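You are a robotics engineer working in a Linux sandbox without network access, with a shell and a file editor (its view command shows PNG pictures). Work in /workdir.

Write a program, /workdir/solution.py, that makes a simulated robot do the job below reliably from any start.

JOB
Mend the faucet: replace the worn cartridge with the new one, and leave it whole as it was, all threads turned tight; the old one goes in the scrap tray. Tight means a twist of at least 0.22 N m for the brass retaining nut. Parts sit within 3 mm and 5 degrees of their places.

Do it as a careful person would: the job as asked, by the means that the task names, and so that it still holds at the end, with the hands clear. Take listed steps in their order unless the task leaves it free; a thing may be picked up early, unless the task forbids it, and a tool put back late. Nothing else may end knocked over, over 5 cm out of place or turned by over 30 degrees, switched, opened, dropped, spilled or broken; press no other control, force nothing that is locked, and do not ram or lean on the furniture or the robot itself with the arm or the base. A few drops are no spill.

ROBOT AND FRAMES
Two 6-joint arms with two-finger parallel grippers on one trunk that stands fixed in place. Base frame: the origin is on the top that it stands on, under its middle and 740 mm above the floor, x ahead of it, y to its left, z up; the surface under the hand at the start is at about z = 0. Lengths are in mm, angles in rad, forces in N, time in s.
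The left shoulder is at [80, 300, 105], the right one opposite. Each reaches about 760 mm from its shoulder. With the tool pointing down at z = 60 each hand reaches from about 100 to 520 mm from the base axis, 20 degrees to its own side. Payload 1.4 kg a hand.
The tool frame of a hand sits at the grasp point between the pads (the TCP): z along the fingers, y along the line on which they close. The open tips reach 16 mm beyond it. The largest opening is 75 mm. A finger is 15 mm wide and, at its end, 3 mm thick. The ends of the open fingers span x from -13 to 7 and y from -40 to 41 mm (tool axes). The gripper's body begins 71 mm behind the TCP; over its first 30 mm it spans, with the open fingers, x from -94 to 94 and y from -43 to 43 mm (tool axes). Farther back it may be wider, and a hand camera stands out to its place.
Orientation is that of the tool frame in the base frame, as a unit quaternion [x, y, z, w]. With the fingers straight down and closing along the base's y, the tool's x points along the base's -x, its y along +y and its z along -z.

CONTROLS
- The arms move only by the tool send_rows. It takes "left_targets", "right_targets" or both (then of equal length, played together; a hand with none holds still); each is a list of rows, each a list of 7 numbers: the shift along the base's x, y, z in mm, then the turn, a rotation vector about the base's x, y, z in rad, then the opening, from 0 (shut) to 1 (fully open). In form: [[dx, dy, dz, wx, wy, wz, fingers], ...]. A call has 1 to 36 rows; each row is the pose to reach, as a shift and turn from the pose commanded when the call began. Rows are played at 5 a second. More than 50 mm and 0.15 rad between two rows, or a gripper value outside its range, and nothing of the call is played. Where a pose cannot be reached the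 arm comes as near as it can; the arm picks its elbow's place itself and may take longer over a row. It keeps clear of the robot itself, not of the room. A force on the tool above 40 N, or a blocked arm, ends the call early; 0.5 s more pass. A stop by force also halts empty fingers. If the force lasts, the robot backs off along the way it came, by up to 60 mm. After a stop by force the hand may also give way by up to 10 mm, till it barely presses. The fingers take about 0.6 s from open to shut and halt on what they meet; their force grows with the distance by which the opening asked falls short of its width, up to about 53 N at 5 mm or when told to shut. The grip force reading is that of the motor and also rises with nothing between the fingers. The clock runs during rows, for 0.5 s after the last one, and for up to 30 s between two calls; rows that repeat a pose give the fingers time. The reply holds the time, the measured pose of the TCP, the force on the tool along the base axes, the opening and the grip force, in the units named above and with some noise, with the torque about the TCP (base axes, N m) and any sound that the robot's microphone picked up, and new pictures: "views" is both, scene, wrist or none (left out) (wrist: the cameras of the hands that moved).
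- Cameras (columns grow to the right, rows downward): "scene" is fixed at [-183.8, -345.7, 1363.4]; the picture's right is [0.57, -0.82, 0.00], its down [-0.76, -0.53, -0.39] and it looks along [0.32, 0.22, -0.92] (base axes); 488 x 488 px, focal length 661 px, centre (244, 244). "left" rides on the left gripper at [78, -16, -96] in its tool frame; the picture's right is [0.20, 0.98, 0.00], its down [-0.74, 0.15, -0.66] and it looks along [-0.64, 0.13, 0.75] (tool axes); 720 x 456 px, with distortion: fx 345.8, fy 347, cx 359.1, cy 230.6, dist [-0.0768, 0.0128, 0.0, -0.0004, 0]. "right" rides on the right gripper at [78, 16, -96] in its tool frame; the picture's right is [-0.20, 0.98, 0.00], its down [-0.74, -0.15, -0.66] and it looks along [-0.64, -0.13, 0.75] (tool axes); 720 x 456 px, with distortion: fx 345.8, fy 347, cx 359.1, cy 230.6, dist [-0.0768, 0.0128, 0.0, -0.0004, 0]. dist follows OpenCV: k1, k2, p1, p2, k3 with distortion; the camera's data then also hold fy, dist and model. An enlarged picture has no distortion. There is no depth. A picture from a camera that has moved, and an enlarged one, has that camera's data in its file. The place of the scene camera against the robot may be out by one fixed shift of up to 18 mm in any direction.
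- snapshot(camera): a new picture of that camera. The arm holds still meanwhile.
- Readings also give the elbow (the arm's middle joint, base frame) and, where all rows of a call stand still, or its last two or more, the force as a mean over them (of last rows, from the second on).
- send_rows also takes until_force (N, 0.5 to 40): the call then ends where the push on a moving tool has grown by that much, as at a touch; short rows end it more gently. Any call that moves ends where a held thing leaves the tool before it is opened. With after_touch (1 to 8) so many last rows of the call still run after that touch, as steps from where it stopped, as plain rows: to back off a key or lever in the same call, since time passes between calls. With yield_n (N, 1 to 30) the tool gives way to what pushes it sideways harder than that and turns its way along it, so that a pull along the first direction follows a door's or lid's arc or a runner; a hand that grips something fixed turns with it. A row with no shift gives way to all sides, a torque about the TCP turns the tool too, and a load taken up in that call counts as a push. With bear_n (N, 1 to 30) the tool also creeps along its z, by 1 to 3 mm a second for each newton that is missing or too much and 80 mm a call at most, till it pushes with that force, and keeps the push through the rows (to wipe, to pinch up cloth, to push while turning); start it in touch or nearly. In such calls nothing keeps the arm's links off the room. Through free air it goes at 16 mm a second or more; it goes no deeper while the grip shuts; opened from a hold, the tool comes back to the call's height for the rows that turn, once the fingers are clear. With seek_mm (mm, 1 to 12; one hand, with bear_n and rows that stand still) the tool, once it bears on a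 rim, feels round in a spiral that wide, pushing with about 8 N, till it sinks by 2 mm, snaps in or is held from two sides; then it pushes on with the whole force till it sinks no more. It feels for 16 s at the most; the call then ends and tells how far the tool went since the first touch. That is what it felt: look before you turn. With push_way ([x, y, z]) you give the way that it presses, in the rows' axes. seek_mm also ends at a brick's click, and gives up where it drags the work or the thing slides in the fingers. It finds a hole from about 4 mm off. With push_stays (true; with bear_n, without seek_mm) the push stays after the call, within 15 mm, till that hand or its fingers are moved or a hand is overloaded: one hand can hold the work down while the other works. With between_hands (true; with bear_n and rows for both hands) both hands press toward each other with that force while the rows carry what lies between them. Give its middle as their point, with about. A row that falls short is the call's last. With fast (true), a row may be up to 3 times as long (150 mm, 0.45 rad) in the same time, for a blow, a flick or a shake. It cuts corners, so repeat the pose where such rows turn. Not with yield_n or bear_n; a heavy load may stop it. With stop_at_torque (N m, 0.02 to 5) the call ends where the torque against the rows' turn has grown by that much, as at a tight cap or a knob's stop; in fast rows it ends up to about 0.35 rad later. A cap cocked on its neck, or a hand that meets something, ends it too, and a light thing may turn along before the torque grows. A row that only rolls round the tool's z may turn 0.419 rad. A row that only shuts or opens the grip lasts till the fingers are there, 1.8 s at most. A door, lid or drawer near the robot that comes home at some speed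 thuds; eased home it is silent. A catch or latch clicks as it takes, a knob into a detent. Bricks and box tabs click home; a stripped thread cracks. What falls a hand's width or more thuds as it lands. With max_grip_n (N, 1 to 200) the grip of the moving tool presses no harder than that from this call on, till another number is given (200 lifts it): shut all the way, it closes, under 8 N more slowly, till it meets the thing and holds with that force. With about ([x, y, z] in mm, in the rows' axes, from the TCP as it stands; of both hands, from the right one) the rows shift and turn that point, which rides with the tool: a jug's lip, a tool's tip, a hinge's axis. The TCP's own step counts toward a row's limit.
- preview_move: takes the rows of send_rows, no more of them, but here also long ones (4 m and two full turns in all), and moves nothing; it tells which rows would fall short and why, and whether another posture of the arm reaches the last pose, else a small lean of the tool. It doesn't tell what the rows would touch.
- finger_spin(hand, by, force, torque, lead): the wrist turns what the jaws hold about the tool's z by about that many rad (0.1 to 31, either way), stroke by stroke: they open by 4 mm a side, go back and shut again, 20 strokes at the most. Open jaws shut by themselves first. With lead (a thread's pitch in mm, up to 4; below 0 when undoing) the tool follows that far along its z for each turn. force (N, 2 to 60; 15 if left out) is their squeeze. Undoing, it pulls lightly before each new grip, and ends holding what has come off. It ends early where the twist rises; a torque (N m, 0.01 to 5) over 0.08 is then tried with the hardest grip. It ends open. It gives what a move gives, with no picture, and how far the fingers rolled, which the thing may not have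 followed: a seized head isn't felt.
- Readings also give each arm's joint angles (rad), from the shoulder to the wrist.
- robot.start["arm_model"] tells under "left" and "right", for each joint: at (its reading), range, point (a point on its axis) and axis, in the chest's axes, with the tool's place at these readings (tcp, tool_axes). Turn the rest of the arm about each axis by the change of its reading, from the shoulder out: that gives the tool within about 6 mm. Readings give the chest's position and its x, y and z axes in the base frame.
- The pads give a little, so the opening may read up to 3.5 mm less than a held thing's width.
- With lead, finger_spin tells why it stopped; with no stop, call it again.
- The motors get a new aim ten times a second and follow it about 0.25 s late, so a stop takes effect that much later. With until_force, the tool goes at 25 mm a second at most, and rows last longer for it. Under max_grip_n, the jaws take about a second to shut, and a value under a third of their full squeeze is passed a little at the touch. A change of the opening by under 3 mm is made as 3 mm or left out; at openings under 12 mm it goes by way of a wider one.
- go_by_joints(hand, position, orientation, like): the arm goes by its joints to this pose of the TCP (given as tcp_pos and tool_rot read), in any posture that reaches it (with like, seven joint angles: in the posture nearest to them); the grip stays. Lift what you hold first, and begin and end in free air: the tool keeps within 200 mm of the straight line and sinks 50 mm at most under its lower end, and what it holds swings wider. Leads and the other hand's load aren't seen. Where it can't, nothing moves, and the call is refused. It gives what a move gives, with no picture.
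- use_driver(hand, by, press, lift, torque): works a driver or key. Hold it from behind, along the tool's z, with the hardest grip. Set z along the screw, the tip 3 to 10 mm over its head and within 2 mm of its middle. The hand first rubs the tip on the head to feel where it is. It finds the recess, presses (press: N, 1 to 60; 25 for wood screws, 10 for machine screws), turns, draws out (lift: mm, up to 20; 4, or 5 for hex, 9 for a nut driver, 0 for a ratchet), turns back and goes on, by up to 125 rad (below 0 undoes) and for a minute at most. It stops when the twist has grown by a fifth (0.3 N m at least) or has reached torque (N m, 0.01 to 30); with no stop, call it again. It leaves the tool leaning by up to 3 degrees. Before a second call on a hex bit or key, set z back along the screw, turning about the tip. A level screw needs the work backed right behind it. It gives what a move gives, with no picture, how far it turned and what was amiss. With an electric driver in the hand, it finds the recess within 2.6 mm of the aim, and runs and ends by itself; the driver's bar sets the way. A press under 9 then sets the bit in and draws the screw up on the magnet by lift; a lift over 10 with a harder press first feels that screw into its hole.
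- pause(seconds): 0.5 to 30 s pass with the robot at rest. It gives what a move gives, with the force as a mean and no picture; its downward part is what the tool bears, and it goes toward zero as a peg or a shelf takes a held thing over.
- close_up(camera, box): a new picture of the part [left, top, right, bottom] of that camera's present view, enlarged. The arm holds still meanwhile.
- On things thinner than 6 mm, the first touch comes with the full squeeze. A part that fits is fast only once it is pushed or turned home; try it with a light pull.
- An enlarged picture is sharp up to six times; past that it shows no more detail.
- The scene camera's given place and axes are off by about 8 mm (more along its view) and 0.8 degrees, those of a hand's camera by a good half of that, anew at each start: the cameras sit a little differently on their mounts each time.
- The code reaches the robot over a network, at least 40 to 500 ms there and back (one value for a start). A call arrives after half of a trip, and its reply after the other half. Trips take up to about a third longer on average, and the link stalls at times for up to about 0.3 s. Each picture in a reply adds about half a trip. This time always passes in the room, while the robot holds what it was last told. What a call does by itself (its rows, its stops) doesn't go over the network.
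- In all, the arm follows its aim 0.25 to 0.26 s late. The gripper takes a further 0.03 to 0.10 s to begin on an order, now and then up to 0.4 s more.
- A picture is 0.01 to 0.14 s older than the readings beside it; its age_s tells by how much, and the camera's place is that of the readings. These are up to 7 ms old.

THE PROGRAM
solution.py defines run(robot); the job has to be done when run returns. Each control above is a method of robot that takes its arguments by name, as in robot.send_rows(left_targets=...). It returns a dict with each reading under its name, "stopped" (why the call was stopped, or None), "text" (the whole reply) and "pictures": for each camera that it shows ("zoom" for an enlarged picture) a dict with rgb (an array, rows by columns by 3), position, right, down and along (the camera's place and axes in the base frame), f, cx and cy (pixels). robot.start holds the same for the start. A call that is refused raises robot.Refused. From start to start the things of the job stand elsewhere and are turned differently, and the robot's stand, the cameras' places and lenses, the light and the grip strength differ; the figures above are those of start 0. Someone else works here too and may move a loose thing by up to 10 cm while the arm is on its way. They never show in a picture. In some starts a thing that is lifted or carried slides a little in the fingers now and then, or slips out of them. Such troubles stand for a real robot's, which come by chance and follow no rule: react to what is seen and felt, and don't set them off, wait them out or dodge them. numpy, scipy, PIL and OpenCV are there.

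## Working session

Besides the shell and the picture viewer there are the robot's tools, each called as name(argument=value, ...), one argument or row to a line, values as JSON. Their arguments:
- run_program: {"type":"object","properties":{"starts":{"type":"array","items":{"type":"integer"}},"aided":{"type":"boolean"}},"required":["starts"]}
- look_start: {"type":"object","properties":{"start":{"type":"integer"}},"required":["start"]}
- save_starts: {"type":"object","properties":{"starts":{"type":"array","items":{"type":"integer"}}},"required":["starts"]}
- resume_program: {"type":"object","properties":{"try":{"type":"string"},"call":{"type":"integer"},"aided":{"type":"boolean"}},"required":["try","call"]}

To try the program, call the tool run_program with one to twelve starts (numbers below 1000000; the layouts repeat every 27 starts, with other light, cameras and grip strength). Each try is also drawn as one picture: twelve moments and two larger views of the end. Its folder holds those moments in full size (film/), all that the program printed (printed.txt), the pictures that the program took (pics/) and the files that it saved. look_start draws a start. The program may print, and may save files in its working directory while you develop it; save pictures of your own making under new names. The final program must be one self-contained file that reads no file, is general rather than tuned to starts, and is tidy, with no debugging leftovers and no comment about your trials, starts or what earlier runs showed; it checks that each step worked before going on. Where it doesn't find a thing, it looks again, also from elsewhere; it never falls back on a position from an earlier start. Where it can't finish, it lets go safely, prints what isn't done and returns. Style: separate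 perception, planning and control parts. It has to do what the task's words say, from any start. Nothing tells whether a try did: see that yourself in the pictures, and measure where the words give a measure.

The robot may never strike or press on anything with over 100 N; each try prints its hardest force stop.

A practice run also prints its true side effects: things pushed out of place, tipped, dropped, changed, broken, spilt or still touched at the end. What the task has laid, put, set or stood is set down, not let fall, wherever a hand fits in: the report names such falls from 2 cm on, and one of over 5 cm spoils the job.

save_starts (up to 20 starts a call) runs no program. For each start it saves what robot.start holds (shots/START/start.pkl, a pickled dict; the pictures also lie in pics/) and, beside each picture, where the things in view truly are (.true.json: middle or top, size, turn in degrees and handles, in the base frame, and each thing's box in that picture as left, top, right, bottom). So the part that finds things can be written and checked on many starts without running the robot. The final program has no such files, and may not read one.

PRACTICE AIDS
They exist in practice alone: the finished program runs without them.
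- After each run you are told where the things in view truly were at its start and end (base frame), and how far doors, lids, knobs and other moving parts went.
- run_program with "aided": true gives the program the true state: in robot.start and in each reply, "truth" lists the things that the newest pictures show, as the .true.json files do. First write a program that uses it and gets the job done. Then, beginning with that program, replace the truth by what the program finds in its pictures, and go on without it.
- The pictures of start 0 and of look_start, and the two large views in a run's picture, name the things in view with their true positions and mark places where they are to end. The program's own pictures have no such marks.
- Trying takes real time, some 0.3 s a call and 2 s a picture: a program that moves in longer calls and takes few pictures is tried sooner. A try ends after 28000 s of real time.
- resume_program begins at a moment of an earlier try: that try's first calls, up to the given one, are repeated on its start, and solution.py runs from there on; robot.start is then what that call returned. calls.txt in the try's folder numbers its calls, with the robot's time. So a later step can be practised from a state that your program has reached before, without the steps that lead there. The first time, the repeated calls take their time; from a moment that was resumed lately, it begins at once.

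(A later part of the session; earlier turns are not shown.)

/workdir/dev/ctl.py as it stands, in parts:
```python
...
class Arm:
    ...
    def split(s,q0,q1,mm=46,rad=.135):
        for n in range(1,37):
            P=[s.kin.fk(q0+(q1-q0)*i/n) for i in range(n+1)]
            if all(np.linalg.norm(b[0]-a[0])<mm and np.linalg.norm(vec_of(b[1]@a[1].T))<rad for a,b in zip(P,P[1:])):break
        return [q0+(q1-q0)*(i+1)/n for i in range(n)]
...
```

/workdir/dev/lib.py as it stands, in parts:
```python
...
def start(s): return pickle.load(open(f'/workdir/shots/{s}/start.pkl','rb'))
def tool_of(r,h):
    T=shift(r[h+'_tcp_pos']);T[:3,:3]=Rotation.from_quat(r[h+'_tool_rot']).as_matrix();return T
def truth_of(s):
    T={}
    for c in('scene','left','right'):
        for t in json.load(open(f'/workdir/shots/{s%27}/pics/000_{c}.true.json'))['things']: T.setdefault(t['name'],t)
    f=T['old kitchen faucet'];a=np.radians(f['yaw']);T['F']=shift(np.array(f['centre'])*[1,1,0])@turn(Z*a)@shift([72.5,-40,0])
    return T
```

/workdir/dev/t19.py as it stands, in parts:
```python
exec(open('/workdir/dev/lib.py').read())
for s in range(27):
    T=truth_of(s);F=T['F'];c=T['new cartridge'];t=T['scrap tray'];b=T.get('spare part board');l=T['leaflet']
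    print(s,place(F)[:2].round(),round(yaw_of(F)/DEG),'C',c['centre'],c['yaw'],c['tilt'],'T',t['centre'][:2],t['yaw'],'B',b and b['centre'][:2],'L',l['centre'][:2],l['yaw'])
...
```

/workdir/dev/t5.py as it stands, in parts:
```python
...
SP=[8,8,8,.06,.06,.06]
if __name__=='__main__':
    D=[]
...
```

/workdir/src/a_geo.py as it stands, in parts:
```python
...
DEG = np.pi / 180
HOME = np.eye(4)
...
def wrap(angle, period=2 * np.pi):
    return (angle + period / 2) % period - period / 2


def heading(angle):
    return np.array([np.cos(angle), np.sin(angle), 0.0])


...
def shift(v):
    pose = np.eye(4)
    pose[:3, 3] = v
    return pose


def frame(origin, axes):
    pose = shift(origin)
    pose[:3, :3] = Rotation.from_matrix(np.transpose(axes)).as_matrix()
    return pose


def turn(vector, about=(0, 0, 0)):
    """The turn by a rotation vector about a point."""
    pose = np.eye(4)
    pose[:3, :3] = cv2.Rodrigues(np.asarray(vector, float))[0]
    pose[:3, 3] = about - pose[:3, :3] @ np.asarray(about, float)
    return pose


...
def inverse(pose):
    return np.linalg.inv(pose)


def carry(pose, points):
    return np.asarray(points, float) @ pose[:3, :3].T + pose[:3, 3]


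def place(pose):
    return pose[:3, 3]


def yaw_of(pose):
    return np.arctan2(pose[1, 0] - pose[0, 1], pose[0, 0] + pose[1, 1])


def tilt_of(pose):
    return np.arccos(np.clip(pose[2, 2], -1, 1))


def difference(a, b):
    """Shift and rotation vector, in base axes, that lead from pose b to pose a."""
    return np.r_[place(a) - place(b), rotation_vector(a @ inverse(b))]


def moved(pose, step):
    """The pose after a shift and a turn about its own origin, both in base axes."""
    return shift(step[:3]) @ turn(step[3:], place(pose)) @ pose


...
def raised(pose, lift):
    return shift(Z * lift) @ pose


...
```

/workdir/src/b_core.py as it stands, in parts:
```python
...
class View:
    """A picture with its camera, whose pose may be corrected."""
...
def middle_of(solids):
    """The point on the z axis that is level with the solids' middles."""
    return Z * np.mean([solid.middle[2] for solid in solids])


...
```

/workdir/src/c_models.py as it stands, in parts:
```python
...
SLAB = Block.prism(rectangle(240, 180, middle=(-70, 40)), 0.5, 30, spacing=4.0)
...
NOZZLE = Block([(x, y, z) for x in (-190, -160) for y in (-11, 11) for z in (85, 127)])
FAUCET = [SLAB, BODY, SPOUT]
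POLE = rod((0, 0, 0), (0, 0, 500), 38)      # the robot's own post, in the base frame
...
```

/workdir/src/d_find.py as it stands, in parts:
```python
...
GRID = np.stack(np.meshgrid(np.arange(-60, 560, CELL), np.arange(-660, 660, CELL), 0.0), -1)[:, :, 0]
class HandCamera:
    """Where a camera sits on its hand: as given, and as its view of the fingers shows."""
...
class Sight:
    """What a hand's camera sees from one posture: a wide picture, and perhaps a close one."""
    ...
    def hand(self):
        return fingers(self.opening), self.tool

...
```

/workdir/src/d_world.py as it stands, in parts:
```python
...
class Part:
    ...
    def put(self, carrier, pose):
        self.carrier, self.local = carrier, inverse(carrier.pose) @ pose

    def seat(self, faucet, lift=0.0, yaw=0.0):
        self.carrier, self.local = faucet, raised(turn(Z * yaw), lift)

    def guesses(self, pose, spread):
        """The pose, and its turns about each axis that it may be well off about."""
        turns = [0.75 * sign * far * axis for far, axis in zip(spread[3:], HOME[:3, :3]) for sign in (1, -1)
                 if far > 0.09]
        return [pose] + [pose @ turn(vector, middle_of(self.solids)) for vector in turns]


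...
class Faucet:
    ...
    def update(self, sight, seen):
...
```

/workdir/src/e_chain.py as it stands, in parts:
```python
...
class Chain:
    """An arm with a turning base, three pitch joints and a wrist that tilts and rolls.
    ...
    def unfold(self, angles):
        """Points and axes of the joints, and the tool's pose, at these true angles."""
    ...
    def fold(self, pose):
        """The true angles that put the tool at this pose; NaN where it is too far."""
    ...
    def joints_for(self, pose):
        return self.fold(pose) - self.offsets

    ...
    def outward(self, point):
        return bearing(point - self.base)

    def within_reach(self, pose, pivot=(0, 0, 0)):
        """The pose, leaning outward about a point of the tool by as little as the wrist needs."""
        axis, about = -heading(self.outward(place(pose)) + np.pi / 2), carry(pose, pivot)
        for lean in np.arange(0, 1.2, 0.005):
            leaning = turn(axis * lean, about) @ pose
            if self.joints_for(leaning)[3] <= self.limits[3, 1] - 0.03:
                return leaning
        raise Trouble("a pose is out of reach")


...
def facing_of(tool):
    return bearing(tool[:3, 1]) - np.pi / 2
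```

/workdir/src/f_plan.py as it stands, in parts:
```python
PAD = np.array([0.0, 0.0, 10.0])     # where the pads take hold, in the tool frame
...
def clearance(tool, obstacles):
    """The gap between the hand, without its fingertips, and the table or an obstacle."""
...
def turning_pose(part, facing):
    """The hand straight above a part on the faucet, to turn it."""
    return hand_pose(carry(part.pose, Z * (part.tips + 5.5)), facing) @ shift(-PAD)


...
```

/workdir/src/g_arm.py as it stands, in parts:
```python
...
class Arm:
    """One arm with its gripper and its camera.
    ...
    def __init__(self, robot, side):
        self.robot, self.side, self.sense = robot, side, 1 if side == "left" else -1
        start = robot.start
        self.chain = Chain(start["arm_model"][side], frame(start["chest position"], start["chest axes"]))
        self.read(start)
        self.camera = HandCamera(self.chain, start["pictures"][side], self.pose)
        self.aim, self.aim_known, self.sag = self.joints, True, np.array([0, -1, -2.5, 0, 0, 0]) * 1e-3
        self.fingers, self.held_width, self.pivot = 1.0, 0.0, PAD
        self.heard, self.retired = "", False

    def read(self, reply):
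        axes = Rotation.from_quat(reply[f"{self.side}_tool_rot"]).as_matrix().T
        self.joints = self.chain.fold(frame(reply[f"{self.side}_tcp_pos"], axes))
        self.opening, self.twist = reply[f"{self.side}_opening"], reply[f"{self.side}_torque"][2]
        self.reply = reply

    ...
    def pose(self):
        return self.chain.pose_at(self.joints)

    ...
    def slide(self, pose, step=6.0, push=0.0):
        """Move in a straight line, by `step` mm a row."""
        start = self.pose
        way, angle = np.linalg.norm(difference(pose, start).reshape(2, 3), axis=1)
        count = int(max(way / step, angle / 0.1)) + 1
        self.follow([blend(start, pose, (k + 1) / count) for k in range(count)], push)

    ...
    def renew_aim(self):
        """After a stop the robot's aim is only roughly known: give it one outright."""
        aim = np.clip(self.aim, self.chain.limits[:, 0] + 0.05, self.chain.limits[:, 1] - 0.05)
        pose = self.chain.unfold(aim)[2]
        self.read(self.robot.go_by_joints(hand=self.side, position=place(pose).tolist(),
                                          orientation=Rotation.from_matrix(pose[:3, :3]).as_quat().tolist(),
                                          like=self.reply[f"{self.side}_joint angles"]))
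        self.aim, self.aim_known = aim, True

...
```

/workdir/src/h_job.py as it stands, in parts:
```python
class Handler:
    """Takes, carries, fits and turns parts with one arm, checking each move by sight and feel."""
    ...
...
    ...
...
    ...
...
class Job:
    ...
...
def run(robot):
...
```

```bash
        self.arm.travel(raised(part.pose @ grip.tool, self.HOVER))
        if not self.look_at(part):
            self.search(part)
            return False
        awkward = strain(self.arm.chain, part.pose @ grip.tool, 0, obstacles_for(self.world, part))
        return np.linalg.norm(part.middle - before) < 25 and np.isfinite(awkward)

    def reach_down(self, part, tool):
        """Bring the open fingers round a part; `tool` gives their pose from the part as it is seen."""
        arm = self.arm
        arm.follow([raised(tool(), lift) for lift in np.linspace(self.HOVER, 0, 7)[[0, 0, 1, 2, 3, 4, 5, 6]]])
        for _ in range(3):
            if not self.look_at(part):
                raise Trouble(f"the {part.name} is not between the fingers")
            miss = np.linalg.norm(carry(arm.pose, PAD) - carry(tool(), PAD))
            if miss > 1.2:
                arm.settle(tool())
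            if miss < 3:
                return
        raise Trouble(f"the fingers do not get to the {part.name}")

    def take(self, part, grip):
        self.reach_down(part, lambda: part.pose @ grip.tool)
        if not self.arm.shut(grip.width):
            raise Trouble(f"the fingers missed the {part.name}")
        self.lift_off(part)

    def lift_off(self, part):
        """Draw a gripped part straight up, harder while it sticks."""
        arm, start = self.arm, self.arm.pose
        held, lift = inverse(start) @ part.pose, part.gates[0] if part.carrier is self.world.faucet else 40
        for pull in (0, 8, 16, 24, 32):
            arm.slide(raised(start, lift + 4), push=pull)
            if arm.pose[2, 3] - start[2, 3] > lift - 5:
                part.put(arm, arm.pose @ held)
                arm.pivot = carry(held @ inverse(part.rest), (0, 0, 0))
                return
        raise Trouble(f"the {part.name} does not come off")

    def fetch(self, part, goals):
        """Pick a part up so that it can be brought to one of the `goals()`. Returns that goal."""
        for _ in range(4):
            self.stand_up(part)
            plan = choose_grip(self.arm.chain, part, upright_grips(part), goals(), obstacles_for(self.world, part))
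            if not plan:
                raise Trouble(f"the {part.name} is out of reach")
            if self.hover(part, plan[0]):
                self.take(part, plan[0])
                return plan[1]
        raise Trouble(f"the {part.name} does not stay in its place")

    def stand_up(self, part):
        for _ in range(7):
            if tilt_of(part.pose) < 0.5:
                return
            plan = plan_turn_over(self.world, self.arm.chain, part)
            if not plan:
                break
            if self.hover(part, plan[0]):
                self.take(part, plan[0])
                self.set_down(part, plan[1])
        raise Trouble(f"the {part.name} cannot be stood up")

    def set_down(self, part, goal):
        """Lower the held part till it is felt to stand, and let go of it."""
        arm = self.arm
        arm.travel(raised(goal @ inverse(part.local), 35))
        self.look_at(part)
        tool = goal @ inverse(part.local)
        for lift in range(5, -30, -6):
            arm.slide(raised(tool, lift), step=6 if lift > 0 else 3)
            if arm.pose[2, 3] - tool[2, 3] - lift > 3:
                break
        else:
            raise Trouble(f"the {part.name} finds nothing to stand on")
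        part.put(self.world.table, shift(place(part.pose @ inverse(part.rest)) - place(goal @ inverse(part.rest))) @ goal)
        arm.release(arm.opening + self.PLAY)
        arm.slide(raised(arm.pose, self.HOVER), step=12)
        return self.look_at(part)

    def free_places(self, part):
        return free_places(self.world, self.arm.chain, part, part.rest)

    def park(self, part):
        """Set the held part down on bare table."""
        obstacles = obstacles_for(self.world, part)
        goals = self.free_places(part)
        costs = [strain(self.arm.chain, goal @ inverse(part.local), 30, obstacles) + 0.1 * rank / len(goals)
                 for rank, goal in enumerate(goals)]
        if not np.isfinite(min(costs, default=np.inf)):
            raise Trouble(f"there is no room for the {part.name}")
        self.set_down(part, goals[np.argmin(costs)])

    def line_up(self, part, yaw, lift, tolerance, nudge):
        """Bring the held part over its seat. Returns the tool's pose with the part right in the seat."""
        arm, world = self.arm, self.world
        for tries_left in range(4, -1, -1):
            top = carry(world.faucet.pose, Z * 120)
            sight = arm.look((top + part.middle) / 2, 40 + np.linalg.norm(top - part.middle) / 2)
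            if not ((world.see_faucet(sight) or world.see_faucet(sight, rough=True)) and world.see(part, sight)):
                raise Trouble(f"the {part.name} is not to be seen over the faucet")
            seated = shift(nudge) @ world.faucet.pose @ turn(Z * yaw) @ inverse(part.local)
            wanted = arm.chain.within_reach(raised(seated, lift), arm.pivot)
            miss = np.linalg.norm((carry(arm.pose, arm.pivot) - carry(wanted, arm.pivot))[:2])
            askew = np.linalg.norm(difference(arm.pose, wanted)[3:])
            if (miss < tolerance and askew < 0.03) or not tries_left:
                return seated
            if miss > 6 or askew > 0.08:
                arm.slide(wanted)
            arm.settle(wanted)

    def fit(self, part, yaws):
        """Fetch a part and lower it onto the faucet as far as it goes by itself. It stays in the hand."""
        arm, faucet = self.arm, self.world.faucet
        goal = self.fetch(part, lambda: [faucet.pose @ turn(Z * yaw) for yaw in yaws])
        yaw = yaw_of(inverse(faucet.pose) @ goal)
        arm.travel(raised(goal @ inverse(part.local), part.gates[0] + 8))
        arm.heard, stage, lifts = "", 0, [*part.gates, part.landing - 1.5]
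        nudges = [0 * X] + [1.3 * heading(facing_of(arm.pose) + a) for a in np.array([0, 1, 0.5, 1.5]) * np.pi]
        nudges = [nudges[0], *nudges]
        while nudges:
            last = stage == len(part.gates) - 1
            seated = self.line_up(part, yaw, lifts[stage], 0.7 if last else 1.5, nudges[0])
            arm.slide(raised(seated, lifts[stage + 1]), step=4)
            lift = (inverse(faucet.pose) @ part.pose)[2, 3]
            if lift > lifts[stage + 1] + 5:
                nudges.pop(0)
                arm.slide(raised(seated, lifts[stage]))
            elif last:
                return lift, yaw_of(inverse(faucet.pose) @ part.pose)
            else:
                stage += 1
        raise Trouble(f"the {part.name} does not go onto the faucet")

    def leave_on_faucet(self, part, lift=0.0, yaw=0.0):
        part.seat(self.world.faucet, lift, yaw)
        self.arm.release(part.width + self.PLAY)

    def press_home(self, part):
        arm = self.arm
        for push in (12, 20, 28, 36, 46):
            if "snap" in arm.heard:
                break
            with suppress(Stopped):
                arm.follow([arm.pose] * 2, -push, stride=10)
        if "snap" not in arm.heard:
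            raise Trouble(f"the {part.name} does not snap home")

    def gauge(self, part):
        """Measure how a part sits on the faucet."""
        sight = self.arm.look(part.middle, 45)
        if not self.world.see(part, sight):
            raise Trouble("the faucet is not to be seen")
        return self.world.gauge(part, sight)

    def stand_by(self, part):
        """Put the open fingers round a part on the faucet. Returns the facings that they can turn between."""
        arm, faucet = self.arm, self.world.faucet
        ends = turning_range(arm.chain, part, obstacles_for(self.world, part))
        arm.open_to(part.width + 18)
        arm.travel(raised(turning_pose(part, np.mean(ends)), self.HOVER))
        part.seat(faucet, *self.gauge(part))
        self.reach_down(part, lambda: turning_pose(part, np.mean(ends)))
        return ends

    def swing(self, part, facing, step=0.35, **options):
        """Turn the hand about the part's axis till it faces this way."""
        outward = self.arm.chain.outward(part.middle)
        start = outward + wrap(facing_of(self.arm.pose) - outward)
        facings = np.linspace(start, facing, int(abs(facing - start) / step) + 2)[1:]
        self.arm.follow([turning_pose(part, each) for each in facings], fast=step > 0.14, **options)

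    def stroke(self, part, first, last, pitch=0.0, **options):
        """Grip a part on the faucet as near facing `first` as it allows, and turn it to facing `last`.
        Returns whether a rise of the twist ended that early. The fingers stay shut."""
        arm, faucet, sense = self.arm, self.world.faucet, np.sign(last - first)
        first += sense * np.min(sense * (yaw_of(part.pose) + part.facings - first) % (2 * np.pi))
        self.swing(part, first)
        if not arm.shut(part.width):
            raise Trouble(f"the fingers missed the {part.name}")
        before = facing_of(arm.pose)
        try:
            self.swing(part, last, **options)
            return False
        except Stopped:
            return True
        finally:
            angle = (last - first) / 2 + wrap(facing_of(arm.pose) - before - (last - first) / 2)
            part.seat(faucet, max(part.lift + pitch * angle / (2 * np.pi), 0), yaw_of(part.local) + angle)

    def wind(self, step, twist):
        """Turn on in small steps till the part resists with this twist. Returns whether it did."""
        arm = self.arm
        for _ in range(12):
            if abs(arm.aim[5] - step) > arm.chain.limits[5, 1] - 0.01:
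                break
            arm.roll(step)
            if -np.sign(step) * arm.twist >= twist:
                return True
        return False

    def let_go(self):
        """Put down whatever is held, and get the hand clear."""
        for part in self.world.parts:
            if part.carrier is self.arm and self.arm.held_width:
                self.arm.slide(raised(self.arm.pose, 20))
                self.park(part)
            elif part.carrier is self.arm:
                part.put(self.world.table, shift(place(self.arm.pose) * (1, 1, 0)) @ part.rest)
        self.arm.release(75)


# ============================================================================
# The job
# ============================================================================

class Job:
    PITCH = 1.5     # mm that the nut moves in a turn
    TIGHT = 0.6     # N m, well above what is asked for

    def __init__(self, robot):
        self.arms = [Arm(robot, "right"), Arm(robot, "left")]
        self.world, self.hands = None, []

    def hand_at(self, point):
        """The handler of the arm nearest to the point, once the other arm is out of its way."""
        hand, other = sorted(self.hands, key=lambda each: np.linalg.norm(each.arm.chain.base - point))
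        other.arm.retire()
        return hand

    def hand_for(self, part):
        return self.hand_at(part.middle)

    def survey(self):
        sights = []
        for arm in self.arms:
            arm.slide(hand_pose(arm.chain.base + (270, 0, 170), 0), step=40)
            sights += arm.scan()
            arm.camera.calibrate(sights[-5:])
            arm.retire()
        self.world = world = World([arm.chain for arm in self.arms], sights)
        self.hands = [Handler(arm, world) for arm in self.arms]
        for arm in self.arms[::-1]:
            self.hand_at(arm.chain.base).meet_faucet()
        world.table.taken, world.tray = clutter(sights), find_tray(sights)
        pose, share, _ = find_cartridge(sights)
        if share < World.SURE or world.tray is None:
            raise Trouble("the new cartridge or the scrap tray is not to be seen")
        world.new.put(world.table, pose)

    def ready_new_cartridge(self):
        self.hand_for(self.world.new).stand_up(self.world.new)

    def take_off(self, part):
        if part.carrier is self.world.faucet:
            hand = self.hand_for(part)
            hand.set_down(part, hand.fetch(part, lambda: hand.free_places(part)))

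    def unscrew_nut(self):
        nut = self.world.nut
        if nut.carrier is not self.world.faucet:
            return
        hand = self.hand_for(nut)
        low, high = hand.stand_by(nut)
        for _ in range(16):
            height = nut.lift
            hand.stroke(nut, low, high, self.PITCH, push=4)
            if hand.arm.pose[2, 3] - turning_pose(nut, high)[2, 3] > 4 and height > 3:
                nut.put(self.world.faucet, raised(nut.pose, hand.arm.pose[2, 3] - turning_pose(nut, high)[2, 3]))
                hand.lift_off(nut)
                return hand.park(nut)
            hand.arm.release(nut.width + 18)
        raise Trouble("the nut does not come loose")

    def scrap_worn_cartridge(self):
        world, worn = self.world, self.world.worn
        hand = self.hand_at(place(world.tray))

        def places():
            return turns_of(raised(world.tray, 4) @ worn.rest, ALL_ROUND)

        def find_tray_again():
            tray = find_tray([hand.arm.overview(place(world.tray))])
            tray = find_tray(hand.arm.scan()) if tray is None else tray
            if tray is None:
                raise Trouble("the scrap tray is not to be seen")
            way, world.tray = place(tray) - place(world.tray), tray
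            return way

        goal = hand.fetch(worn, places)
        for _ in range(3):
            way = find_tray_again()
            goal = shift(way) @ goal
            if np.linalg.norm(way) < 35:
                break
        hand.set_down(worn, goal)
        find_tray_again()
        if np.any(np.abs(carry(inverse(world.tray), worn.middle)[:2]) > (48, 68)):
            raise Trouble("the worn cartridge is not in the tray")

    def put_in_new_cartridge(self):
        new = self.world.new
        if new.carrier is not self.world.faucet:
            hand = self.hand_for(new)
            hand.leave_on_faucet(new, hand.fit(new, ALL_ROUND)[0])

    def seat_new_cartridge(self):
        """Turn the cartridge under a light push till its pins drop into their holes."""
        new = self.world.new
        hand = self.hand_for(new)
        low, high = hand.stand_by(new)
        for _ in range(6):
            caught = hand.stroke(new, low, high, step=0.1, push=-5, stop_at_torque=0.2)
            new.seat(self.world.faucet, hand.gauge(new)[0], yaw_of(new.local))
            if new.lift < 2:
                hand.wind(0.02, 0.2)
                hand.arm.play([hand.arm.joints - hand.arm.sag + (3.5 * DEG + Arm.FRICTION) * Arm.ROLL])
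                return hand.leave_on_faucet(new)
            hand.arm.release(new.width + 18)
        raise Trouble("the new cartridge does not drop into its seat")

    def put_on_nut(self):
        nut = self.world.nut
        if nut.carrier is not self.world.faucet:
            hand = self.hand_for(nut)
            hand.leave_on_faucet(nut, *hand.fit(nut, ALL_ROUND))

    def tighten_nut(self):
        nut = self.world.nut
        hand = self.hand_for(nut)
        low, high = hand.stand_by(nut)
        for _ in range(16):
            caught = hand.stroke(nut, high, low, self.PITCH, step=0.13, push=-3, stop_at_torque=0.3)
            tight = caught and hand.wind(-0.03, self.TIGHT)
            hand.arm.release(nut.width + 18)
            if tight:
                nut.seat(self.world.faucet, *hand.gauge(nut))
                if nut.lift > 2:
                    raise Trouble("the nut is tight before it is home")
                return
        raise Trouble("the nut does not get tight")

    def snap_on(self, part):
        hand = self.hand_for(part)
        hand.fit(part, [0.0])
        hand.press_home(part)
        hand.leave_on_faucet(part)
        hand.arm.slide(raised(hand.arm.pose, 30), step=12)
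        lift, yaw = hand.gauge(part)
        if lift > 2.5 or abs(yaw) > 4 * DEG:
            raise Trouble(f"the {part.name} does not sit right")

    def attempt(self, step):
        for tries_left in (2, 1, 0):
            try:
                return step()
            except Trouble as trouble:
                print(f"Trouble: {trouble}.")
                for hand in self.hands:
                    if not hand.arm.retired:
                        hand.let_go()
                if not tries_left:
                    raise

    def steps(self):
        return [("survey the table", self.survey),
                ("stand the new cartridge up", self.ready_new_cartridge),
                ("take the lever off", lambda: self.take_off(self.world.lever)),
                ("take the dome off", lambda: self.take_off(self.world.dome)),
                ("unscrew the nut", self.unscrew_nut),
                ("put the worn cartridge in the tray", self.scrap_worn_cartridge),
                ("put the new cartridge in", self.put_in_new_cartridge),
                ("seat the new cartridge", self.seat_new_cartridge),
                ("put the nut on", self.put_on_nut),
                ("tighten the nut", self.tighten_nut),
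                ("put the dome on", lambda: self.snap_on(self.world.dome)),
                ("put the lever on", lambda: self.snap_on(self.world.lever))]


def run(robot):
    job = Job(robot)
    steps = job.steps()
    try:
        while steps:
            job.attempt(steps[0][1])
            print(f"Done: {steps.pop(0)[0]}.")
    except (Trouble, robot.Refused) as trouble:
        print(f"Stopped: {trouble}. Not done: {', '.join(name for name, _ in steps)}.")
    for arm in job.arms:
        with suppress(Trouble, robot.Refused):
            arm.retire()
E
sed -i 's/^import cv2$/from contextlib import suppress\n\nimport cv2/' src/a_geo.py; dev/build.sh; python3 --version
```

```text
1627 solution.py
Python 3.13.15
```

```bash
cd /workdir; cat > dev/mock.py <<'E'
import sys
exec(open('/workdir/dev/lib.py').read())
class Refused(Exception): pass
class Mock:
    Refused=Refused
    def __init__(s,n,seed=0):
        s.start=start(n);s.T=T=truth_of(n);s.F=F=T['F'];s.rng=rng=np.random.default_rng(n+seed*100);s.t=0;s.calls=0;s.pics=0;s.mingap=(1e9,'')
        s.c={h:Chain(s.start['arm_model'][h],shift([0,0,105])) for h in('left','right')}
        s.cmd={h:tool_of(s.start,h) for h in s.c};s.q={h:s.c[h].fold(s.cmd[h]) for h in s.c};s.open={h:75. for h in s.c};s.held={h:None for h in s.c};s.tw=0
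        s.mount={h:inverse(s.cmd[h])@View(s.start['pictures'][h]).given for h in s.c}
        c=T['new cartridge'];a=rng.uniform(0,6.28)
        C=shift(c['centre'])@turn(Z*a)@turn(Y*c['tilt']*DEG)@shift(-Z*116.5)
        s.P=dict(lever=F.copy(),dome=F.copy(),nut=F@turn(Z*rng.uniform(0,6)),worn=F.copy(),new=C);s.spin=rng.uniform(0,6.28)
        s.K=dict(lever=Lever,dome=Dome,nut=Nut,worn=Cartridge,new=Cartridge);s.turns=4.;s.snapped={'lever','dome','worn'}
        t=T['scrap tray'];s.tray=shift(np.array(t['centre'])*[1,1,0])@turn(Z*t['yaw']*DEG)
    def taken(s):
        m=np.zeros(GRID.shape[:2],bool)
        def rect(p,a,b): m[np.all(np.abs(carry(inverse(p),GRID)[...,:2])<(a/2+10,b/2+10),-1)]=True
        rect(s.tray,110,150);rect(s.F@shift([-70,40,0]),260,200);rect(s.P['new']@shift(Z*116)*np.array([[0,0,0,1]]*4)+np.diag([1,1,1,0]),80,80)
        for k,a,b in(('spare part board',90,90),('leaflet',420,193)):
            if k in s.T: rect(shift(s.T[k]['centre'])@turn(Z*s.T[k]['yaw']*DEG),a,b)
        m|=(GRID[...,1]>490)|(GRID[...,1]<-550)|(GRID[...,0]<100)
        return m
    def reply(s,stopped=None,text=''):
        r=dict(t=s.t,stopped=stopped,text=text,pictures={})
        for h,c in s.c.items():
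            p=c.unfold(s.q[h])[2];r[h+'_tcp_pos']=place(p);r[h+'_tool_rot']=Rotation.from_matrix(p[:3,:3]).as_quat();r[h+'_opening']=s.open[h];r[h+'_torque']=[0,0,s.tw];r[h+'_joint angles']=[0]*7
        return r
    def tool(s,h): return s.c[h].unfold(s.q[h])[2]
    def go_by_joints(s,hand,position,orientation,like):
        s.cmd[hand]=frame(position,Rotation.from_quat(orientation).as_matrix().T);s.q[hand]=s.c[hand].fold(s.cmd[hand]);s.calls+=1;s.t+=1;return s.reply()
    def send_rows(s,views,fast=False,stop_at_torque=None,**k):
        (key,rows),=k.items();h=key.split('_')[0];c=s.c[h];o=s.cmd[h];s.calls+=1;s.t+=.9;text='';assert len(rows)<=36;prev=o
        for row in rows:
            s.t+=.2;s.cmd[h]=p=moved(o,np.array(row[:6]));d=difference(p,prev);prev=p
            assert np.linalg.norm(d[:3])<=50*(1+2*fast) and np.linalg.norm(d[3:])<=.15*(1+2*fast),d
            a=c.fold(p)+np.array([0,-1,-2.5,0,0,0])*1e-3;assert np.isfinite(a).all()
            old=s.tool(h);s.q[h]=np.clip(s.q[h],a-Arm.FRICTION,a+Arm.FRICTION);tool=s.tool(h);s.tw=0
            if row[6]>0 and s.held[h]:
                n=s.held[h][0];s.held[h]=None
                if n=='nut' and s.turns<=0 and np.linalg.norm(place(inverse(s.F)@s.P[n]))<9: s.P[n]=raised(s.F@turn(Z*yaw_of(inverse(s.F)@s.P[n])),6)
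            if row[6]>0: s.open[h]=row[6]*75
            elif not s.held[h]:
                s.open[h]=0;s.t+=.6
                for n in s.P:
                    x=carry(inverse(s.P[n])@tool,PAD);K=s.K[n]
                    if np.hypot(*x[:2])<5 and (K.tips+2<x[2]<K.tips+12 or(K is Cartridge and 95<x[2]<107)):
                        s.held[h]=(n,inverse(tool)@s.P[n]);s.open[h]=K.width if x[2]>110 else 32.6
                        if n=='nut':
                            e=wrap(facing_of(tool)-yaw_of(s.P[n])-np.pi/6,np.pi/3)
                            if abs(e)>.2: print('   nut gripped off flats',e);s.open[h]=36
                        break
            if s.held[h]:
                n,g=s.held[h];K=s.K[n];new=tool@g;L=inverse(s.F)@new;L0=inverse(s.F)@s.P[n];dz=0;stop=False;da=wrap(yaw_of(L)-yaw_of(L0));cut=0
                if np.hypot(*carry(L,Z*125)[:2])<12 and L[2,3]<K.gates[0]-7:
                    lift=carry(L,Z*125)[2]-125
                    if n=='nut':
                        if s.turns>0 or(lift<6.5 and da<-.05):
                            s.turns=max(s.turns-da/2/np.pi,0);dz=6-1.5*s.turns-lift if s.turns>0 else 0
                            if s.turns>4.0001: cut=(s.turns-4)*2*np.pi;s.turns=4.
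                        else: dz=max(6-lift,0)
                    else:
                        if n=='new':
                            s.spin+=da
                            if n not in s.snapped and abs(wrap(s.spin))<6*DEG and lift<3: s.snapped.add(n)
                            if n in s.snapped and wrap(s.spin)>4*DEG: cut=4*DEG-wrap(s.spin);s.spin=4*DEG
                        elif lift<-20 and n not in s.snapped: s.snapped.add(n);text='heard: snap'
                        if lift>6: s.snapped.discard(n)
                        dz=max((0 if n in s.snapped else K.landing)-lift,0)
                else:
                    low=min(carry(new,[[0,0,-K.rest[2,3]],[0,0,110] if K is Cartridge else [0,0,150]])[:,2]-[0 if tilt_of(new)<.5 else 17,17 if K is Cartridge else -99]) if n!='lever' else carry(new,[0,-18,144])[2]
                    dz=max((4 if np.linalg.norm(place(new)[:2]-place(s.tray)[:2])<80 else 0)-low,0)
                if dz or cut:
                    if dz>8: tool=old;dz=carry(L,Z*125)[2]-125+dz-(carry(inverse(s.F)@old@g,Z*125)[2]-125)
                    tool=raised(turn(Z*cut,place(tool))@tool,dz);s.q[h]=c.fold(tool);s.tw=8*cut
                s.P[n]=tool@g
                if stop_at_torque and abs(s.tw)>stop_at_torque: s.cmd[h]=tool;return s.reply('the torque grew')
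            obs=[([NOZZLE]+FAUCET,s.F),([POLE],HOME)]+[(s.K[n].solids,s.P[n]) for n in s.P]
            g=clearance(s.tool(h),obs)
            if g<s.mingap[0]: s.mingap=(round(g,1),STEP[0])
        return s.reply(text=text)
    def snapshot(s,camera):
        s.pics+=1;s.t+=.6;p=s.tool(camera)@s.mount[camera];d=dict(s.start['pictures'][camera]);d.update(position=place(p),right=p[:3,0],down=p[:3,1],along=p[:3,2]);return dict(pictures={camera:d})
    def close_up(s,camera,box): return dict(pictures=dict(zoom=s.snapshot(camera)['pictures'][camera]))
STEP=['']
def fake_locate(self,solids,guesses,reach,depth,spread,others=(),tries=3):
    if SLAB in solids: return M.F,.8
    g=guesses[0];mid=middle_of(solids)
    d,n=min((np.linalg.norm(carry(M.P[n],mid)-carry(g,mid)),n) for n in M.P if M.K[n].solids is solids)
    if d>reach+depth+8: return g,.1
    p=M.P[n]
    if n=='nut': e=yaw_of(inverse(p)@g);p=p@turn(Z*(e-wrap(e,np.pi/3)))
    elif n!='lever': p=p@turn(Z*yaw_of(inverse(p)@g))
    return p,.8
Sight.locate=fake_locate;HandCamera.calibrate=lambda *a:None
find_faucet=lambda sights,solids:(M.F,.8,sights[4]);find_tray=lambda sights:M.tray;clutter=lambda s:M.taken();find_cartridge=lambda s:(M.P['new'],.8,None)
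_att=Job.attempt
def att(self,step):
    STEP[0]=[n for n,_ in self.steps()][att.i];att.i+=1;return _att(self,step)
Job.attempt=att
_print=print
def print(*a,**k):
    if not str(a[0]).startswith('Done'): _print('  ',STEP[0],':',*a,**k)
_take=Handler.take
def take(self,part,grip):
    G.append(f"{self.arm.side[0]}{part.name[0]}{round(grip.cost/DEG)}/{round(self.arm.joints[5]/DEG)}");return _take(self,part,grip)
Handler.take=take
if __name__=='__main__':
  for n in map(int,sys.argv[1:]):
    M=Mock(n);att.i=0;G=[];t=time.time();run(M)
    _print(n,'%.0fs'%(time.time()-t),'t=%.0f'%M.t,M.calls,M.pics,M.mingap,'turns %.1f spin %.0f'%(M.turns,wrap(M.spin)/DEG),len(M.snapped),' '.join(G),flush=True)
E
python3 dev/mock.py 0 4
```

```text
   unscrew the nut : Trouble: the fingers missed the nut.
   unscrew the nut : Trouble: the nut is not to be seen on the faucet.
   unscrew the nut : Trouble: the nut is not to be seen on the faucet.
   unscrew the nut : Stopped: the nut is not to be seen on the faucet. Not done: unscrew the nut, put the worn cartridge in the tray, put the new cartridge in, seat the new cartridge, put the nut on, tighten the nut, put the dome on, put the lever on.
0 2s t=253 101 40 (np.float64(24.3), 'take the dome off') turns 0.0 spin 15 1 rl8/9 rd0/-4
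   stand the new cartridge up : Trouble: a pose is out of reach.
   stand the new cartridge up : Stopped: a pose is out of reach. Not done: stand the new cartridge up, take the lever off, take the dome off, unscrew the nut, put the worn cartridge in the tray, put the new cartridge in, seat the new cartridge, put the nut on, tighten the nut, put the dome on, put the lever on.
4 1s t=130 38 28 (np.float64(35.0), 'stand the new cartridge up') turns 4.0 spin -9 3 rn90/15 rn54/110
```

```bash
cd /workdir; cat > /tmp/d.py <<'E'
__name__='x';exec(open('/workdir/dev/mock.py').read())
import traceback
_w=Chain.within_reach
def w(self,pose,pivot=(0,0,0)):
    try: return _w(self,pose,pivot)
    except Trouble:
        print('fail',pose,pivot,self.joints_for(pose));traceback.print_stack(limit=5);raise SystemExit
Chain.within_reach=w
M=Mock(4);att.i=0;G=[];run(M)
E
python3 /tmp/d.py
```

```text
   stand the new cartridge up : fail [[  -0.29   -0.87   -0.4   284.02]
 [  -0.51    0.5    -0.7  -433.14]
 [   0.81   -0.     -0.59  215.  ]
 [   0.      0.      0.      1.  ]] [-41.09   0.06  39.64] [ 0.02  0.29  1.6   1.87  2.34 -0.77]  File "/workdir/src/h_job.py", line 101, in stand_up
    self.set_down(part, plan[1])
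  File "/workdir/src/h_job.py", line 107, in set_down
    arm.travel(raised(goal @ inverse(part.local), 35))
  File "/workdir/src/g_arm.py", line 104, in travel
    self.follow(route(self.pose, pose))
  File "/workdir/src/g_arm.py", line 78, in follow
    joints = self.chain.joints_for(self.chain.within_reach(pose, self.pivot))
  File "/tmp/d.py", line 7, in w
    print('fail',pose,pivot,self.joints_for(pose));traceback.print_stack(limit=5);raise SystemExit
```

```bash
cd /workdir; cat > dev/sub.py <<'E'
def sub(path, old, new):
    path='/workdir/src/'+path
    s=open(path).read(); assert s.count(old)==1,(path,old,s.count(old)); open(path,'w').write(s.replace(old,new))
E
python3 - <<'E'
exec(open('/workdir/dev/sub.py').read())
sub('e_chain.py','''        axis, about = -heading(self.outward(place(pose)) + np.pi / 2), carry(pose, pivot)
''','''        axis = heading(self.outward(carry(pose @ inverse(self.tool), self.wrist)) - np.pi / 2)
''')
sub('e_chain.py','turn(axis * lean, about) @ pose','turn(axis * lean, carry(pose, pivot)) @ pose')
sub('h_job.py','''            height = nut.lift
            hand.stroke(nut, low, high, self.PITCH, push=4)
            if hand.arm.pose[2, 3] - turning_pose(nut, high)[2, 3] > 4 and height > 3:
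                nut.put(self.world.faucet, raised(nut.pose, hand.arm.pose[2, 3] - turning_pose(nut, high)[2, 3]))
                hand.lift_off(nut)
                return hand.park(nut)
''','''            hand.stroke(nut, low, high, self.PITCH)
            if nut.lift > nut.landing - 2 and hand.is_loose(nut):
                hand.lift_off(nut)
                return hand.park(nut)
''')
sub('h_job.py','''    def wind(self, step, twist):''','''    def is_loose(self, part):
        """Whether the gripped part follows a light pull."""
        start = self.arm.pose
        self.arm.slide(raised(start, 10), step=4)
        rise = self.arm.pose[2, 3] - start[2, 3]
        if rise > 6:
            part.seat(self.world.faucet, part.lift + rise, yaw_of(part.local))
        return rise > 6

    def wind(self, step, twist):''')
sub('h_job.py','''        held, lift = inverse(start) @ part.pose, part.gates[0] if part.carrier is self.world.faucet else 40
''','''        held = inverse(start) @ part.pose
        lift = part.gates[0] - part.lift if part.carrier is self.world.faucet else 40
''')
E
(python3 dev/mock.py $(seq 0 13) > /tmp/m1.txt 2>&1 &  python3 dev/mock.py $(seq 14 26) > /tmp/m2.txt 2>&1; wait); cat /tmp/m1.txt /tmp/m2.txt | sed 's/np.float64//' | cut -c1-200
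```

```text
   seat the new cartridge : Trouble: the new cartridge is not to be seen on the faucet.
   seat the new cartridge : Trouble: the new cartridge is not to be seen on the faucet.
   seat the new cartridge : Trouble: the new cartridge is not to be seen on the faucet.
   seat the new cartridge : Stopped: the new cartridge is not to be seen on the faucet. Not done: seat the new cartridge, put the nut on, tighten the nut, put the dome on, put the lever on.
0 4s t=368 139 68 ((24.4), 'take the dome off') turns 0.0 spin -140 0 rl8/9 rd0/-4 lw25/6 rn8/-1
   seat the new cartridge : Trouble: the new cartridge is not to be seen on the faucet.
   seat the new cartridge : Trouble: the new cartridge is not to be seen on the faucet.
   seat the new cartridge : Trouble: the new cartridge is not to be seen on the faucet.
   seat the new cartridge : Stopped: the new cartridge is not to be seen on the faucet. Not done: seat the new cartridge, put the nut on, tighten the nut, put the dome on, put the lever on.
1 4s t=370 139 68 ((17.8), 'seat the new cartridge') turns 0.0 spin -104 0 ll8/0 ld0/5 lw8/5 rn12/-6
   tighten the nut : Trouble: the nut is not to be seen on the faucet.
   tighten the nut : Trouble: the nut is not to be seen on the faucet.
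   tighten the nut : Trouble: the nut is not to be seen on the faucet.
   tighten the nut : Stopped: the nut is not to be seen on the faucet. Not done: tighten the nut, put the dome on, put the lever on.
2 5s t=562 219 86 ((24.6), 'take the dome off') turns 4.0 spin 1 1 rl12/6 rd4/6 lw8/1 rn8/5 rn8/6
   tighten the nut : Trouble: the fingers missed the nut.
   tighten the nut : Trouble: the nut is not to be seen on the faucet.
   tighten the nut : Trouble: the nut is not to be seen on the faucet.
   tighten the nut : Stopped: the nut is not to be seen on the faucet. Not done: tighten the nut, put the dome on, put the lever on.
3 5s t=492 186 98 ((24.4), 'take the dome off') turns 0.5 spin 0 1 rn90/-17 rn54/107 rl8/36 rd0/-5 lw20/-1 rn8/-5 rn4/2
   tighten the nut : Trouble: the fingers missed the nut.
   tighten the nut : Trouble: the nut is not to be seen on the faucet.
   tighten the nut : Trouble: the nut is not to be seen on the faucet.
   tighten the nut : Stopped: the nut is not to be seen on the faucet. Not done: tighten the nut, put the dome on, put the lever on.
4 5s t=481 180 98 ((24.3), 'take the dome off') turns 0.4 spin 0 1 rn90/15 rn54/110 rl8/6 rd0/5 lw20/-2 rn8/-2 rn4/5
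   seat the new cartridge : Trouble: the fingers missed the new cartridge.
   seat the new cartridge : Trouble: the fingers missed the new cartridge.
   seat the new cartridge : Trouble: the fingers missed the new cartridge.
   seat the new cartridge : Stopped: the fingers missed the new cartridge. Not done: seat the new cartridge, put the nut on, tighten the nut, put the dome on, put the lever on.
5 4s t=394 148 72 ((25.3), 'take the dome off') turns 0.0 spin 153 0 rl12/0 rd8/0 lw12/-2 rn12/4
   seat the new cartridge : Trouble: the new cartridge is not to be seen on the faucet.
   seat the new cartridge : Trouble: the new cartridge is not to be seen on the faucet.
   seat the new cartridge : Trouble: the new cartridge is not to be seen on the faucet.
   seat the new cartridge : Stopped: the new cartridge is not to be seen on the faucet. Not done: seat the new cartridge, put the nut on, tighten the nut, put the dome on, put the lever on.
6 4s t=387 141 74 ((20.6), 'unscrew the nut') turns 0.0 spin -29 0 rn54/-65 rl12/-55 rd0/3 lw12/5 rn8/1
   seat the new cartridge : Trouble: the fingers missed the new cartridge.
   seat the new cartridge : Trouble: the fingers missed the new cartridge.
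   seat the new cartridge : Trouble: the fingers missed the new cartridge.
   seat the new cartridge : Stopped: the fingers missed the new cartridge. Not done: seat the new cartridge, put the nut on, tighten the nut, put the dome on, put the lever on.
7 4s t=417 155 80 ((18.1), 'take the dome off') turns 0.0 spin 4 1 rn54/-83 rl8/4 rd0/3 lw30/0 rn8/-7
   tighten the nut : Trouble: the fingers missed the nut.
   tighten the nut : Trouble: the nut is not to be seen on the faucet.
   tighten the nut : Trouble: the nut is not to be seen on the faucet.
   tighten the nut : Stopped: the nut is not to be seen on the faucet. Not done: tighten the nut, put the dome on, put the lever on.
8 5s t=606 245 86 ((18.6), 'put the nut on') turns 3.9 spin -6 1 ll8/3 ld4/-6 lw8/8 rn12/4 ln4/5
   tighten the nut : Trouble: the fingers missed the nut.
   tighten the nut : Trouble: the nut is not to be seen on the faucet.
   tighten the nut : Trouble: the nut is not to be seen on the faucet.
   tighten the nut : Stopped: the nut is not to be seen on the faucet. Not done: tighten the nut, put the dome on, put the lever on.
9 5s t=500 188 100 ((24.6), 'take the dome off') turns 0.4 spin 1 1 rn90/37 rn54/111 rl12/21 rd4/-6 lw30/-3 rn8/-3 rn8/-5
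   tighten the nut : Trouble: the nut is not to be seen on the faucet.
   tighten the nut : Trouble: the nut is not to be seen on the faucet.
   tighten the nut : Trouble: the nut is not to be seen on the faucet.
   tighten the nut : Stopped: the nut is not to be seen on the faucet. Not done: tighten the nut, put the dome on, put the lever on.
10 5s t=579 223 100 ((24.6), 'take the dome off') turns 4.0 spin 0 1 rn90/12 rn54/109 rl8/-2 rd4/3 lw30/1 rn8/-2 rn4/-15
   tighten the nut : Trouble: the nut is not to be seen on the faucet.
   tighten the nut : Trouble: the nut is not to be seen on the faucet.
   tighten the nut : Trouble: the nut is not to be seen on the faucet.
   tighten the nut : Stopped: the nut is not to be seen on the faucet. Not done: tighten the nut, put the dome on, put the lever on.
11 6s t=581 222 98 ((24.6), 'take the dome off') turns 4.0 spin 0 1 rn90/-27 rn54/98 rl8/2 rd4/2 lw16/6 rn8/2 rn8/5
   tighten the nut : Trouble: the nut is not to be seen on the faucet.
   tighten the nut : Trouble: the nut is not to be seen on the faucet.
   tighten the nut : Trouble: the nut is not to be seen on the faucet.
   tighten the nut : Stopped: the nut is not to be seen on the faucet. Not done: tighten the nut, put the dome on, put the lever on.
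12 5s t=564 217 86 ((24.6), 'take the dome off') turns 4.0 spin 1 1 rl8/8 rd4/-6 lw12/7 rn8/5 rn8/4
   tighten the nut : Trouble: the fingers missed the nut.
   tighten the nut : Trouble: the nut is not to be seen on the faucet.
   tighten the nut : Trouble: the nut is not to be seen on the faucet.
   tighten the nut : Stopped: the nut is not to be seen on the faucet. Not done: tighten the nut, put the dome on, put the lever on.
13 4s t=426 165 84 ((24.6), 'take the dome off') turns 0.4 spin 0 1 rl12/35 rd4/6 lw25/1 rn8/3 rn8/-6
   tighten the nut : Trouble: the fingers missed the nut.
   tighten the nut : Trouble: the nut is not to be seen on the faucet.
   tighten the nut : Trouble: the nut is not to be seen on the faucet.
   tighten the nut : Stopped: the nut is not to be seen on the faucet. Not done: tighten the nut, put the dome on, put the lever on.
14 6s t=647 255 100 ((25.3), 'take the dome off') turns 3.9 spin -6 1 rn90/50 rn54/106 ll12/40 ld8/-4 lw8/-4 rn12/-6 ln8/-6
   tighten the nut : Trouble: the nut is not to be seen on the faucet.
   tighten the nut : Trouble: the nut is not to be seen on the faucet.
   tighten the nut : Trouble: the nut is not to be seen on the faucet.
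   tighten the nut : Stopped: the nut is not to be seen on the faucet. Not done: tighten the nut, put the dome on, put the lever on.
15 5s t=565 218 90 ((24.6), 'take the dome off') turns 4.0 spin 0 1 rn54/-104 rl8/1 rd4/1 lw16/-5 rn8/-6 rn8/1
   tighten the nut : Trouble: the nut is not to be seen on the faucet.
   tighten the nut : Trouble: the nut is not to be seen on the faucet.
   tighten the nut : Trouble: the nut is not to be seen on the faucet.
   tighten the nut : Stopped: the nut is not to be seen on the faucet. Not done: tighten the nut, put the dome on, put the lever on.
16 5s t=515 199 80 ((24.6), 'take the dome off') turns 4.0 spin 0 1 rl12/40 rd4/-3 lw12/7 rn8/27 rn8/3
   tighten the nut : Trouble: the fingers missed the nut.
   tighten the nut : Trouble: the nut is not to be seen on the faucet.
   tighten the nut : Trouble: the nut is not to be seen on the faucet.
   tighten the nut : Stopped: the nut is not to be seen on the faucet. Not done: tighten the nut, put the dome on, put the lever on.
17 4s t=417 158 82 ((24.4), 'take the dome off') turns 0.4 spin 0 1 rl8/1 rd0/5 lw20/5 rn8/3 rn4/4
   tighten the nut : Trouble: the fingers missed the nut.
   tighten the nut : Trouble: the nut is not to be seen on the faucet.
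   tighten the nut : Trouble: the nut is not to be seen on the faucet.
   tighten the nut : Stopped: the nut is not to be seen on the faucet. Not done: tighten the nut, put the dome on, put the lever on.
18 4s t=467 194 82 ((12.2), 'put the nut on') turns 0.3 spin -6 1 ll8/2 ld0/6 lw8/7 rn12/-1 ln4/3
   tighten the nut : Trouble: the fingers missed the nut.
   tighten the nut : Trouble: the nut is not to be seen on the faucet.
   tighten the nut : Trouble: the nut is not to be seen on the faucet.
   tighten the nut : Stopped: the nut is not to be seen on the faucet. Not done: tighten the nut, put the dome on, put the lever on.
19 5s t=566 232 81 ((24.6), 'take the dome off') turns 3.9 spin -6 1 ll8/13 ld4/0 lw8/0 rn12/-8 ln4/-6
   seat the new cartridge : Trouble: the fingers missed the new cartridge.
   seat the new cartridge : Trouble: the fingers missed the new cartridge.
   seat the new cartridge : Trouble: the fingers missed the new cartridge.
   seat the new cartridge : Stopped: the fingers missed the new cartridge. Not done: seat the new cartridge, put the nut on, tighten the nut, put the dome on, put the lever on.
20 4s t=430 160 80 ((5.0), 'stand the new cartridge up') turns 0.0 spin -110 0 rn54/102 rl8/6 rd0/-3 lw16/2 rn8/-4
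   tighten the nut : Trouble: the fingers missed the nut.
   tighten the nut : Trouble: the nut is not to be seen on the faucet.
   tighten the nut : Trouble: the nut is not to be seen on the faucet.
   tighten the nut : Stopped: the nut is not to be seen on the faucet. Not done: tighten the nut, put the dome on, put the lever on.
21 4s t=547 224 80 ((24.8), 'take the lever off') turns 3.9 spin -6 1 ll16/42 ld8/-3 lw12/-3 rn12/-8 rn12/22
   tighten the nut : Trouble: the nut is not to be seen on the faucet.
   tighten the nut : Trouble: the nut is not to be seen on the faucet.
   tighten the nut : Trouble: the nut is not to be seen on the faucet.
   tighten the nut : Stopped: the nut is not to be seen on the faucet. Not done: tighten the nut, put the dome on, put the lever on.
22 5s t=534 209 82 ((24.6), 'take the dome off') turns 4.0 spin 0 1 rl12/-1 rd4/3 lw12/-2 rn8/-8 rn8/7
   seat the new cartridge : Trouble: the new cartridge is not to be seen on the faucet.
   seat the new cartridge : Trouble: the new cartridge is not to be seen on the faucet.
   seat the new cartridge : Trouble: the new cartridge is not to be seen on the faucet.
   seat the new cartridge : Stopped: the new cartridge is not to be seen on the faucet. Not done: seat the new cartridge, put the nut on, tighten the nut, put the dome on, put the lever on.
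23 3s t=359 137 66 ((22.1), 'seat the new cartridge') turns 0.0 spin -113 0 rl8/-37 rd0/4 lw12/5 rn8/0
   tighten the nut : Trouble: the fingers missed the nut.
   tighten the nut : Trouble: the nut is not to be seen on the faucet.
   tighten the nut : Trouble: the nut is not to be seen on the faucet.
   tighten the nut : Stopped: the nut is not to be seen on the faucet. Not done: tighten the nut, put the dome on, put the lever on.
24 4s t=423 159 84 ((24.6), 'take the dome off') turns 0.4 spin 0 1 rl12/18 rd4/3 lw25/0 rn8/3 rn8/1
   seat the new cartridge : Trouble: the new cartridge is not to be seen on the faucet.
   seat the new cartridge : Trouble: the new cartridge is not to be seen on the faucet.
   seat the new cartridge : Trouble: the new cartridge is not to be seen on the faucet.
   seat the new cartridge : Stopped: the new cartridge is not to be seen on the faucet. Not done: seat the new cartridge, put the nut on, tighten the nut, put the dome on, put the lever on.
25 4s t=365 138 67 ((24.4), 'take the dome off') turns 0.0 spin -78 0 rl12/37 rd0/-5 lw16/-6 rn8/5
   tighten the nut : Trouble: the nut is not to be seen on the faucet.
   tighten the nut : Trouble: the nut is not to be seen on the faucet.
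   tighten the nut : Trouble: the nut is not to be seen on the faucet.
   tighten the nut : Stopped: the nut is not to be seen on the faucet. Not done: tighten the nut, put the dome on, put the lever on.
26 5s t=537 212 84 ((24.6), 'take the dome off') turns 4.0 spin 0 1 rl8/5 rd4/-4 lw30/8 rn8/2 rn8/2
```

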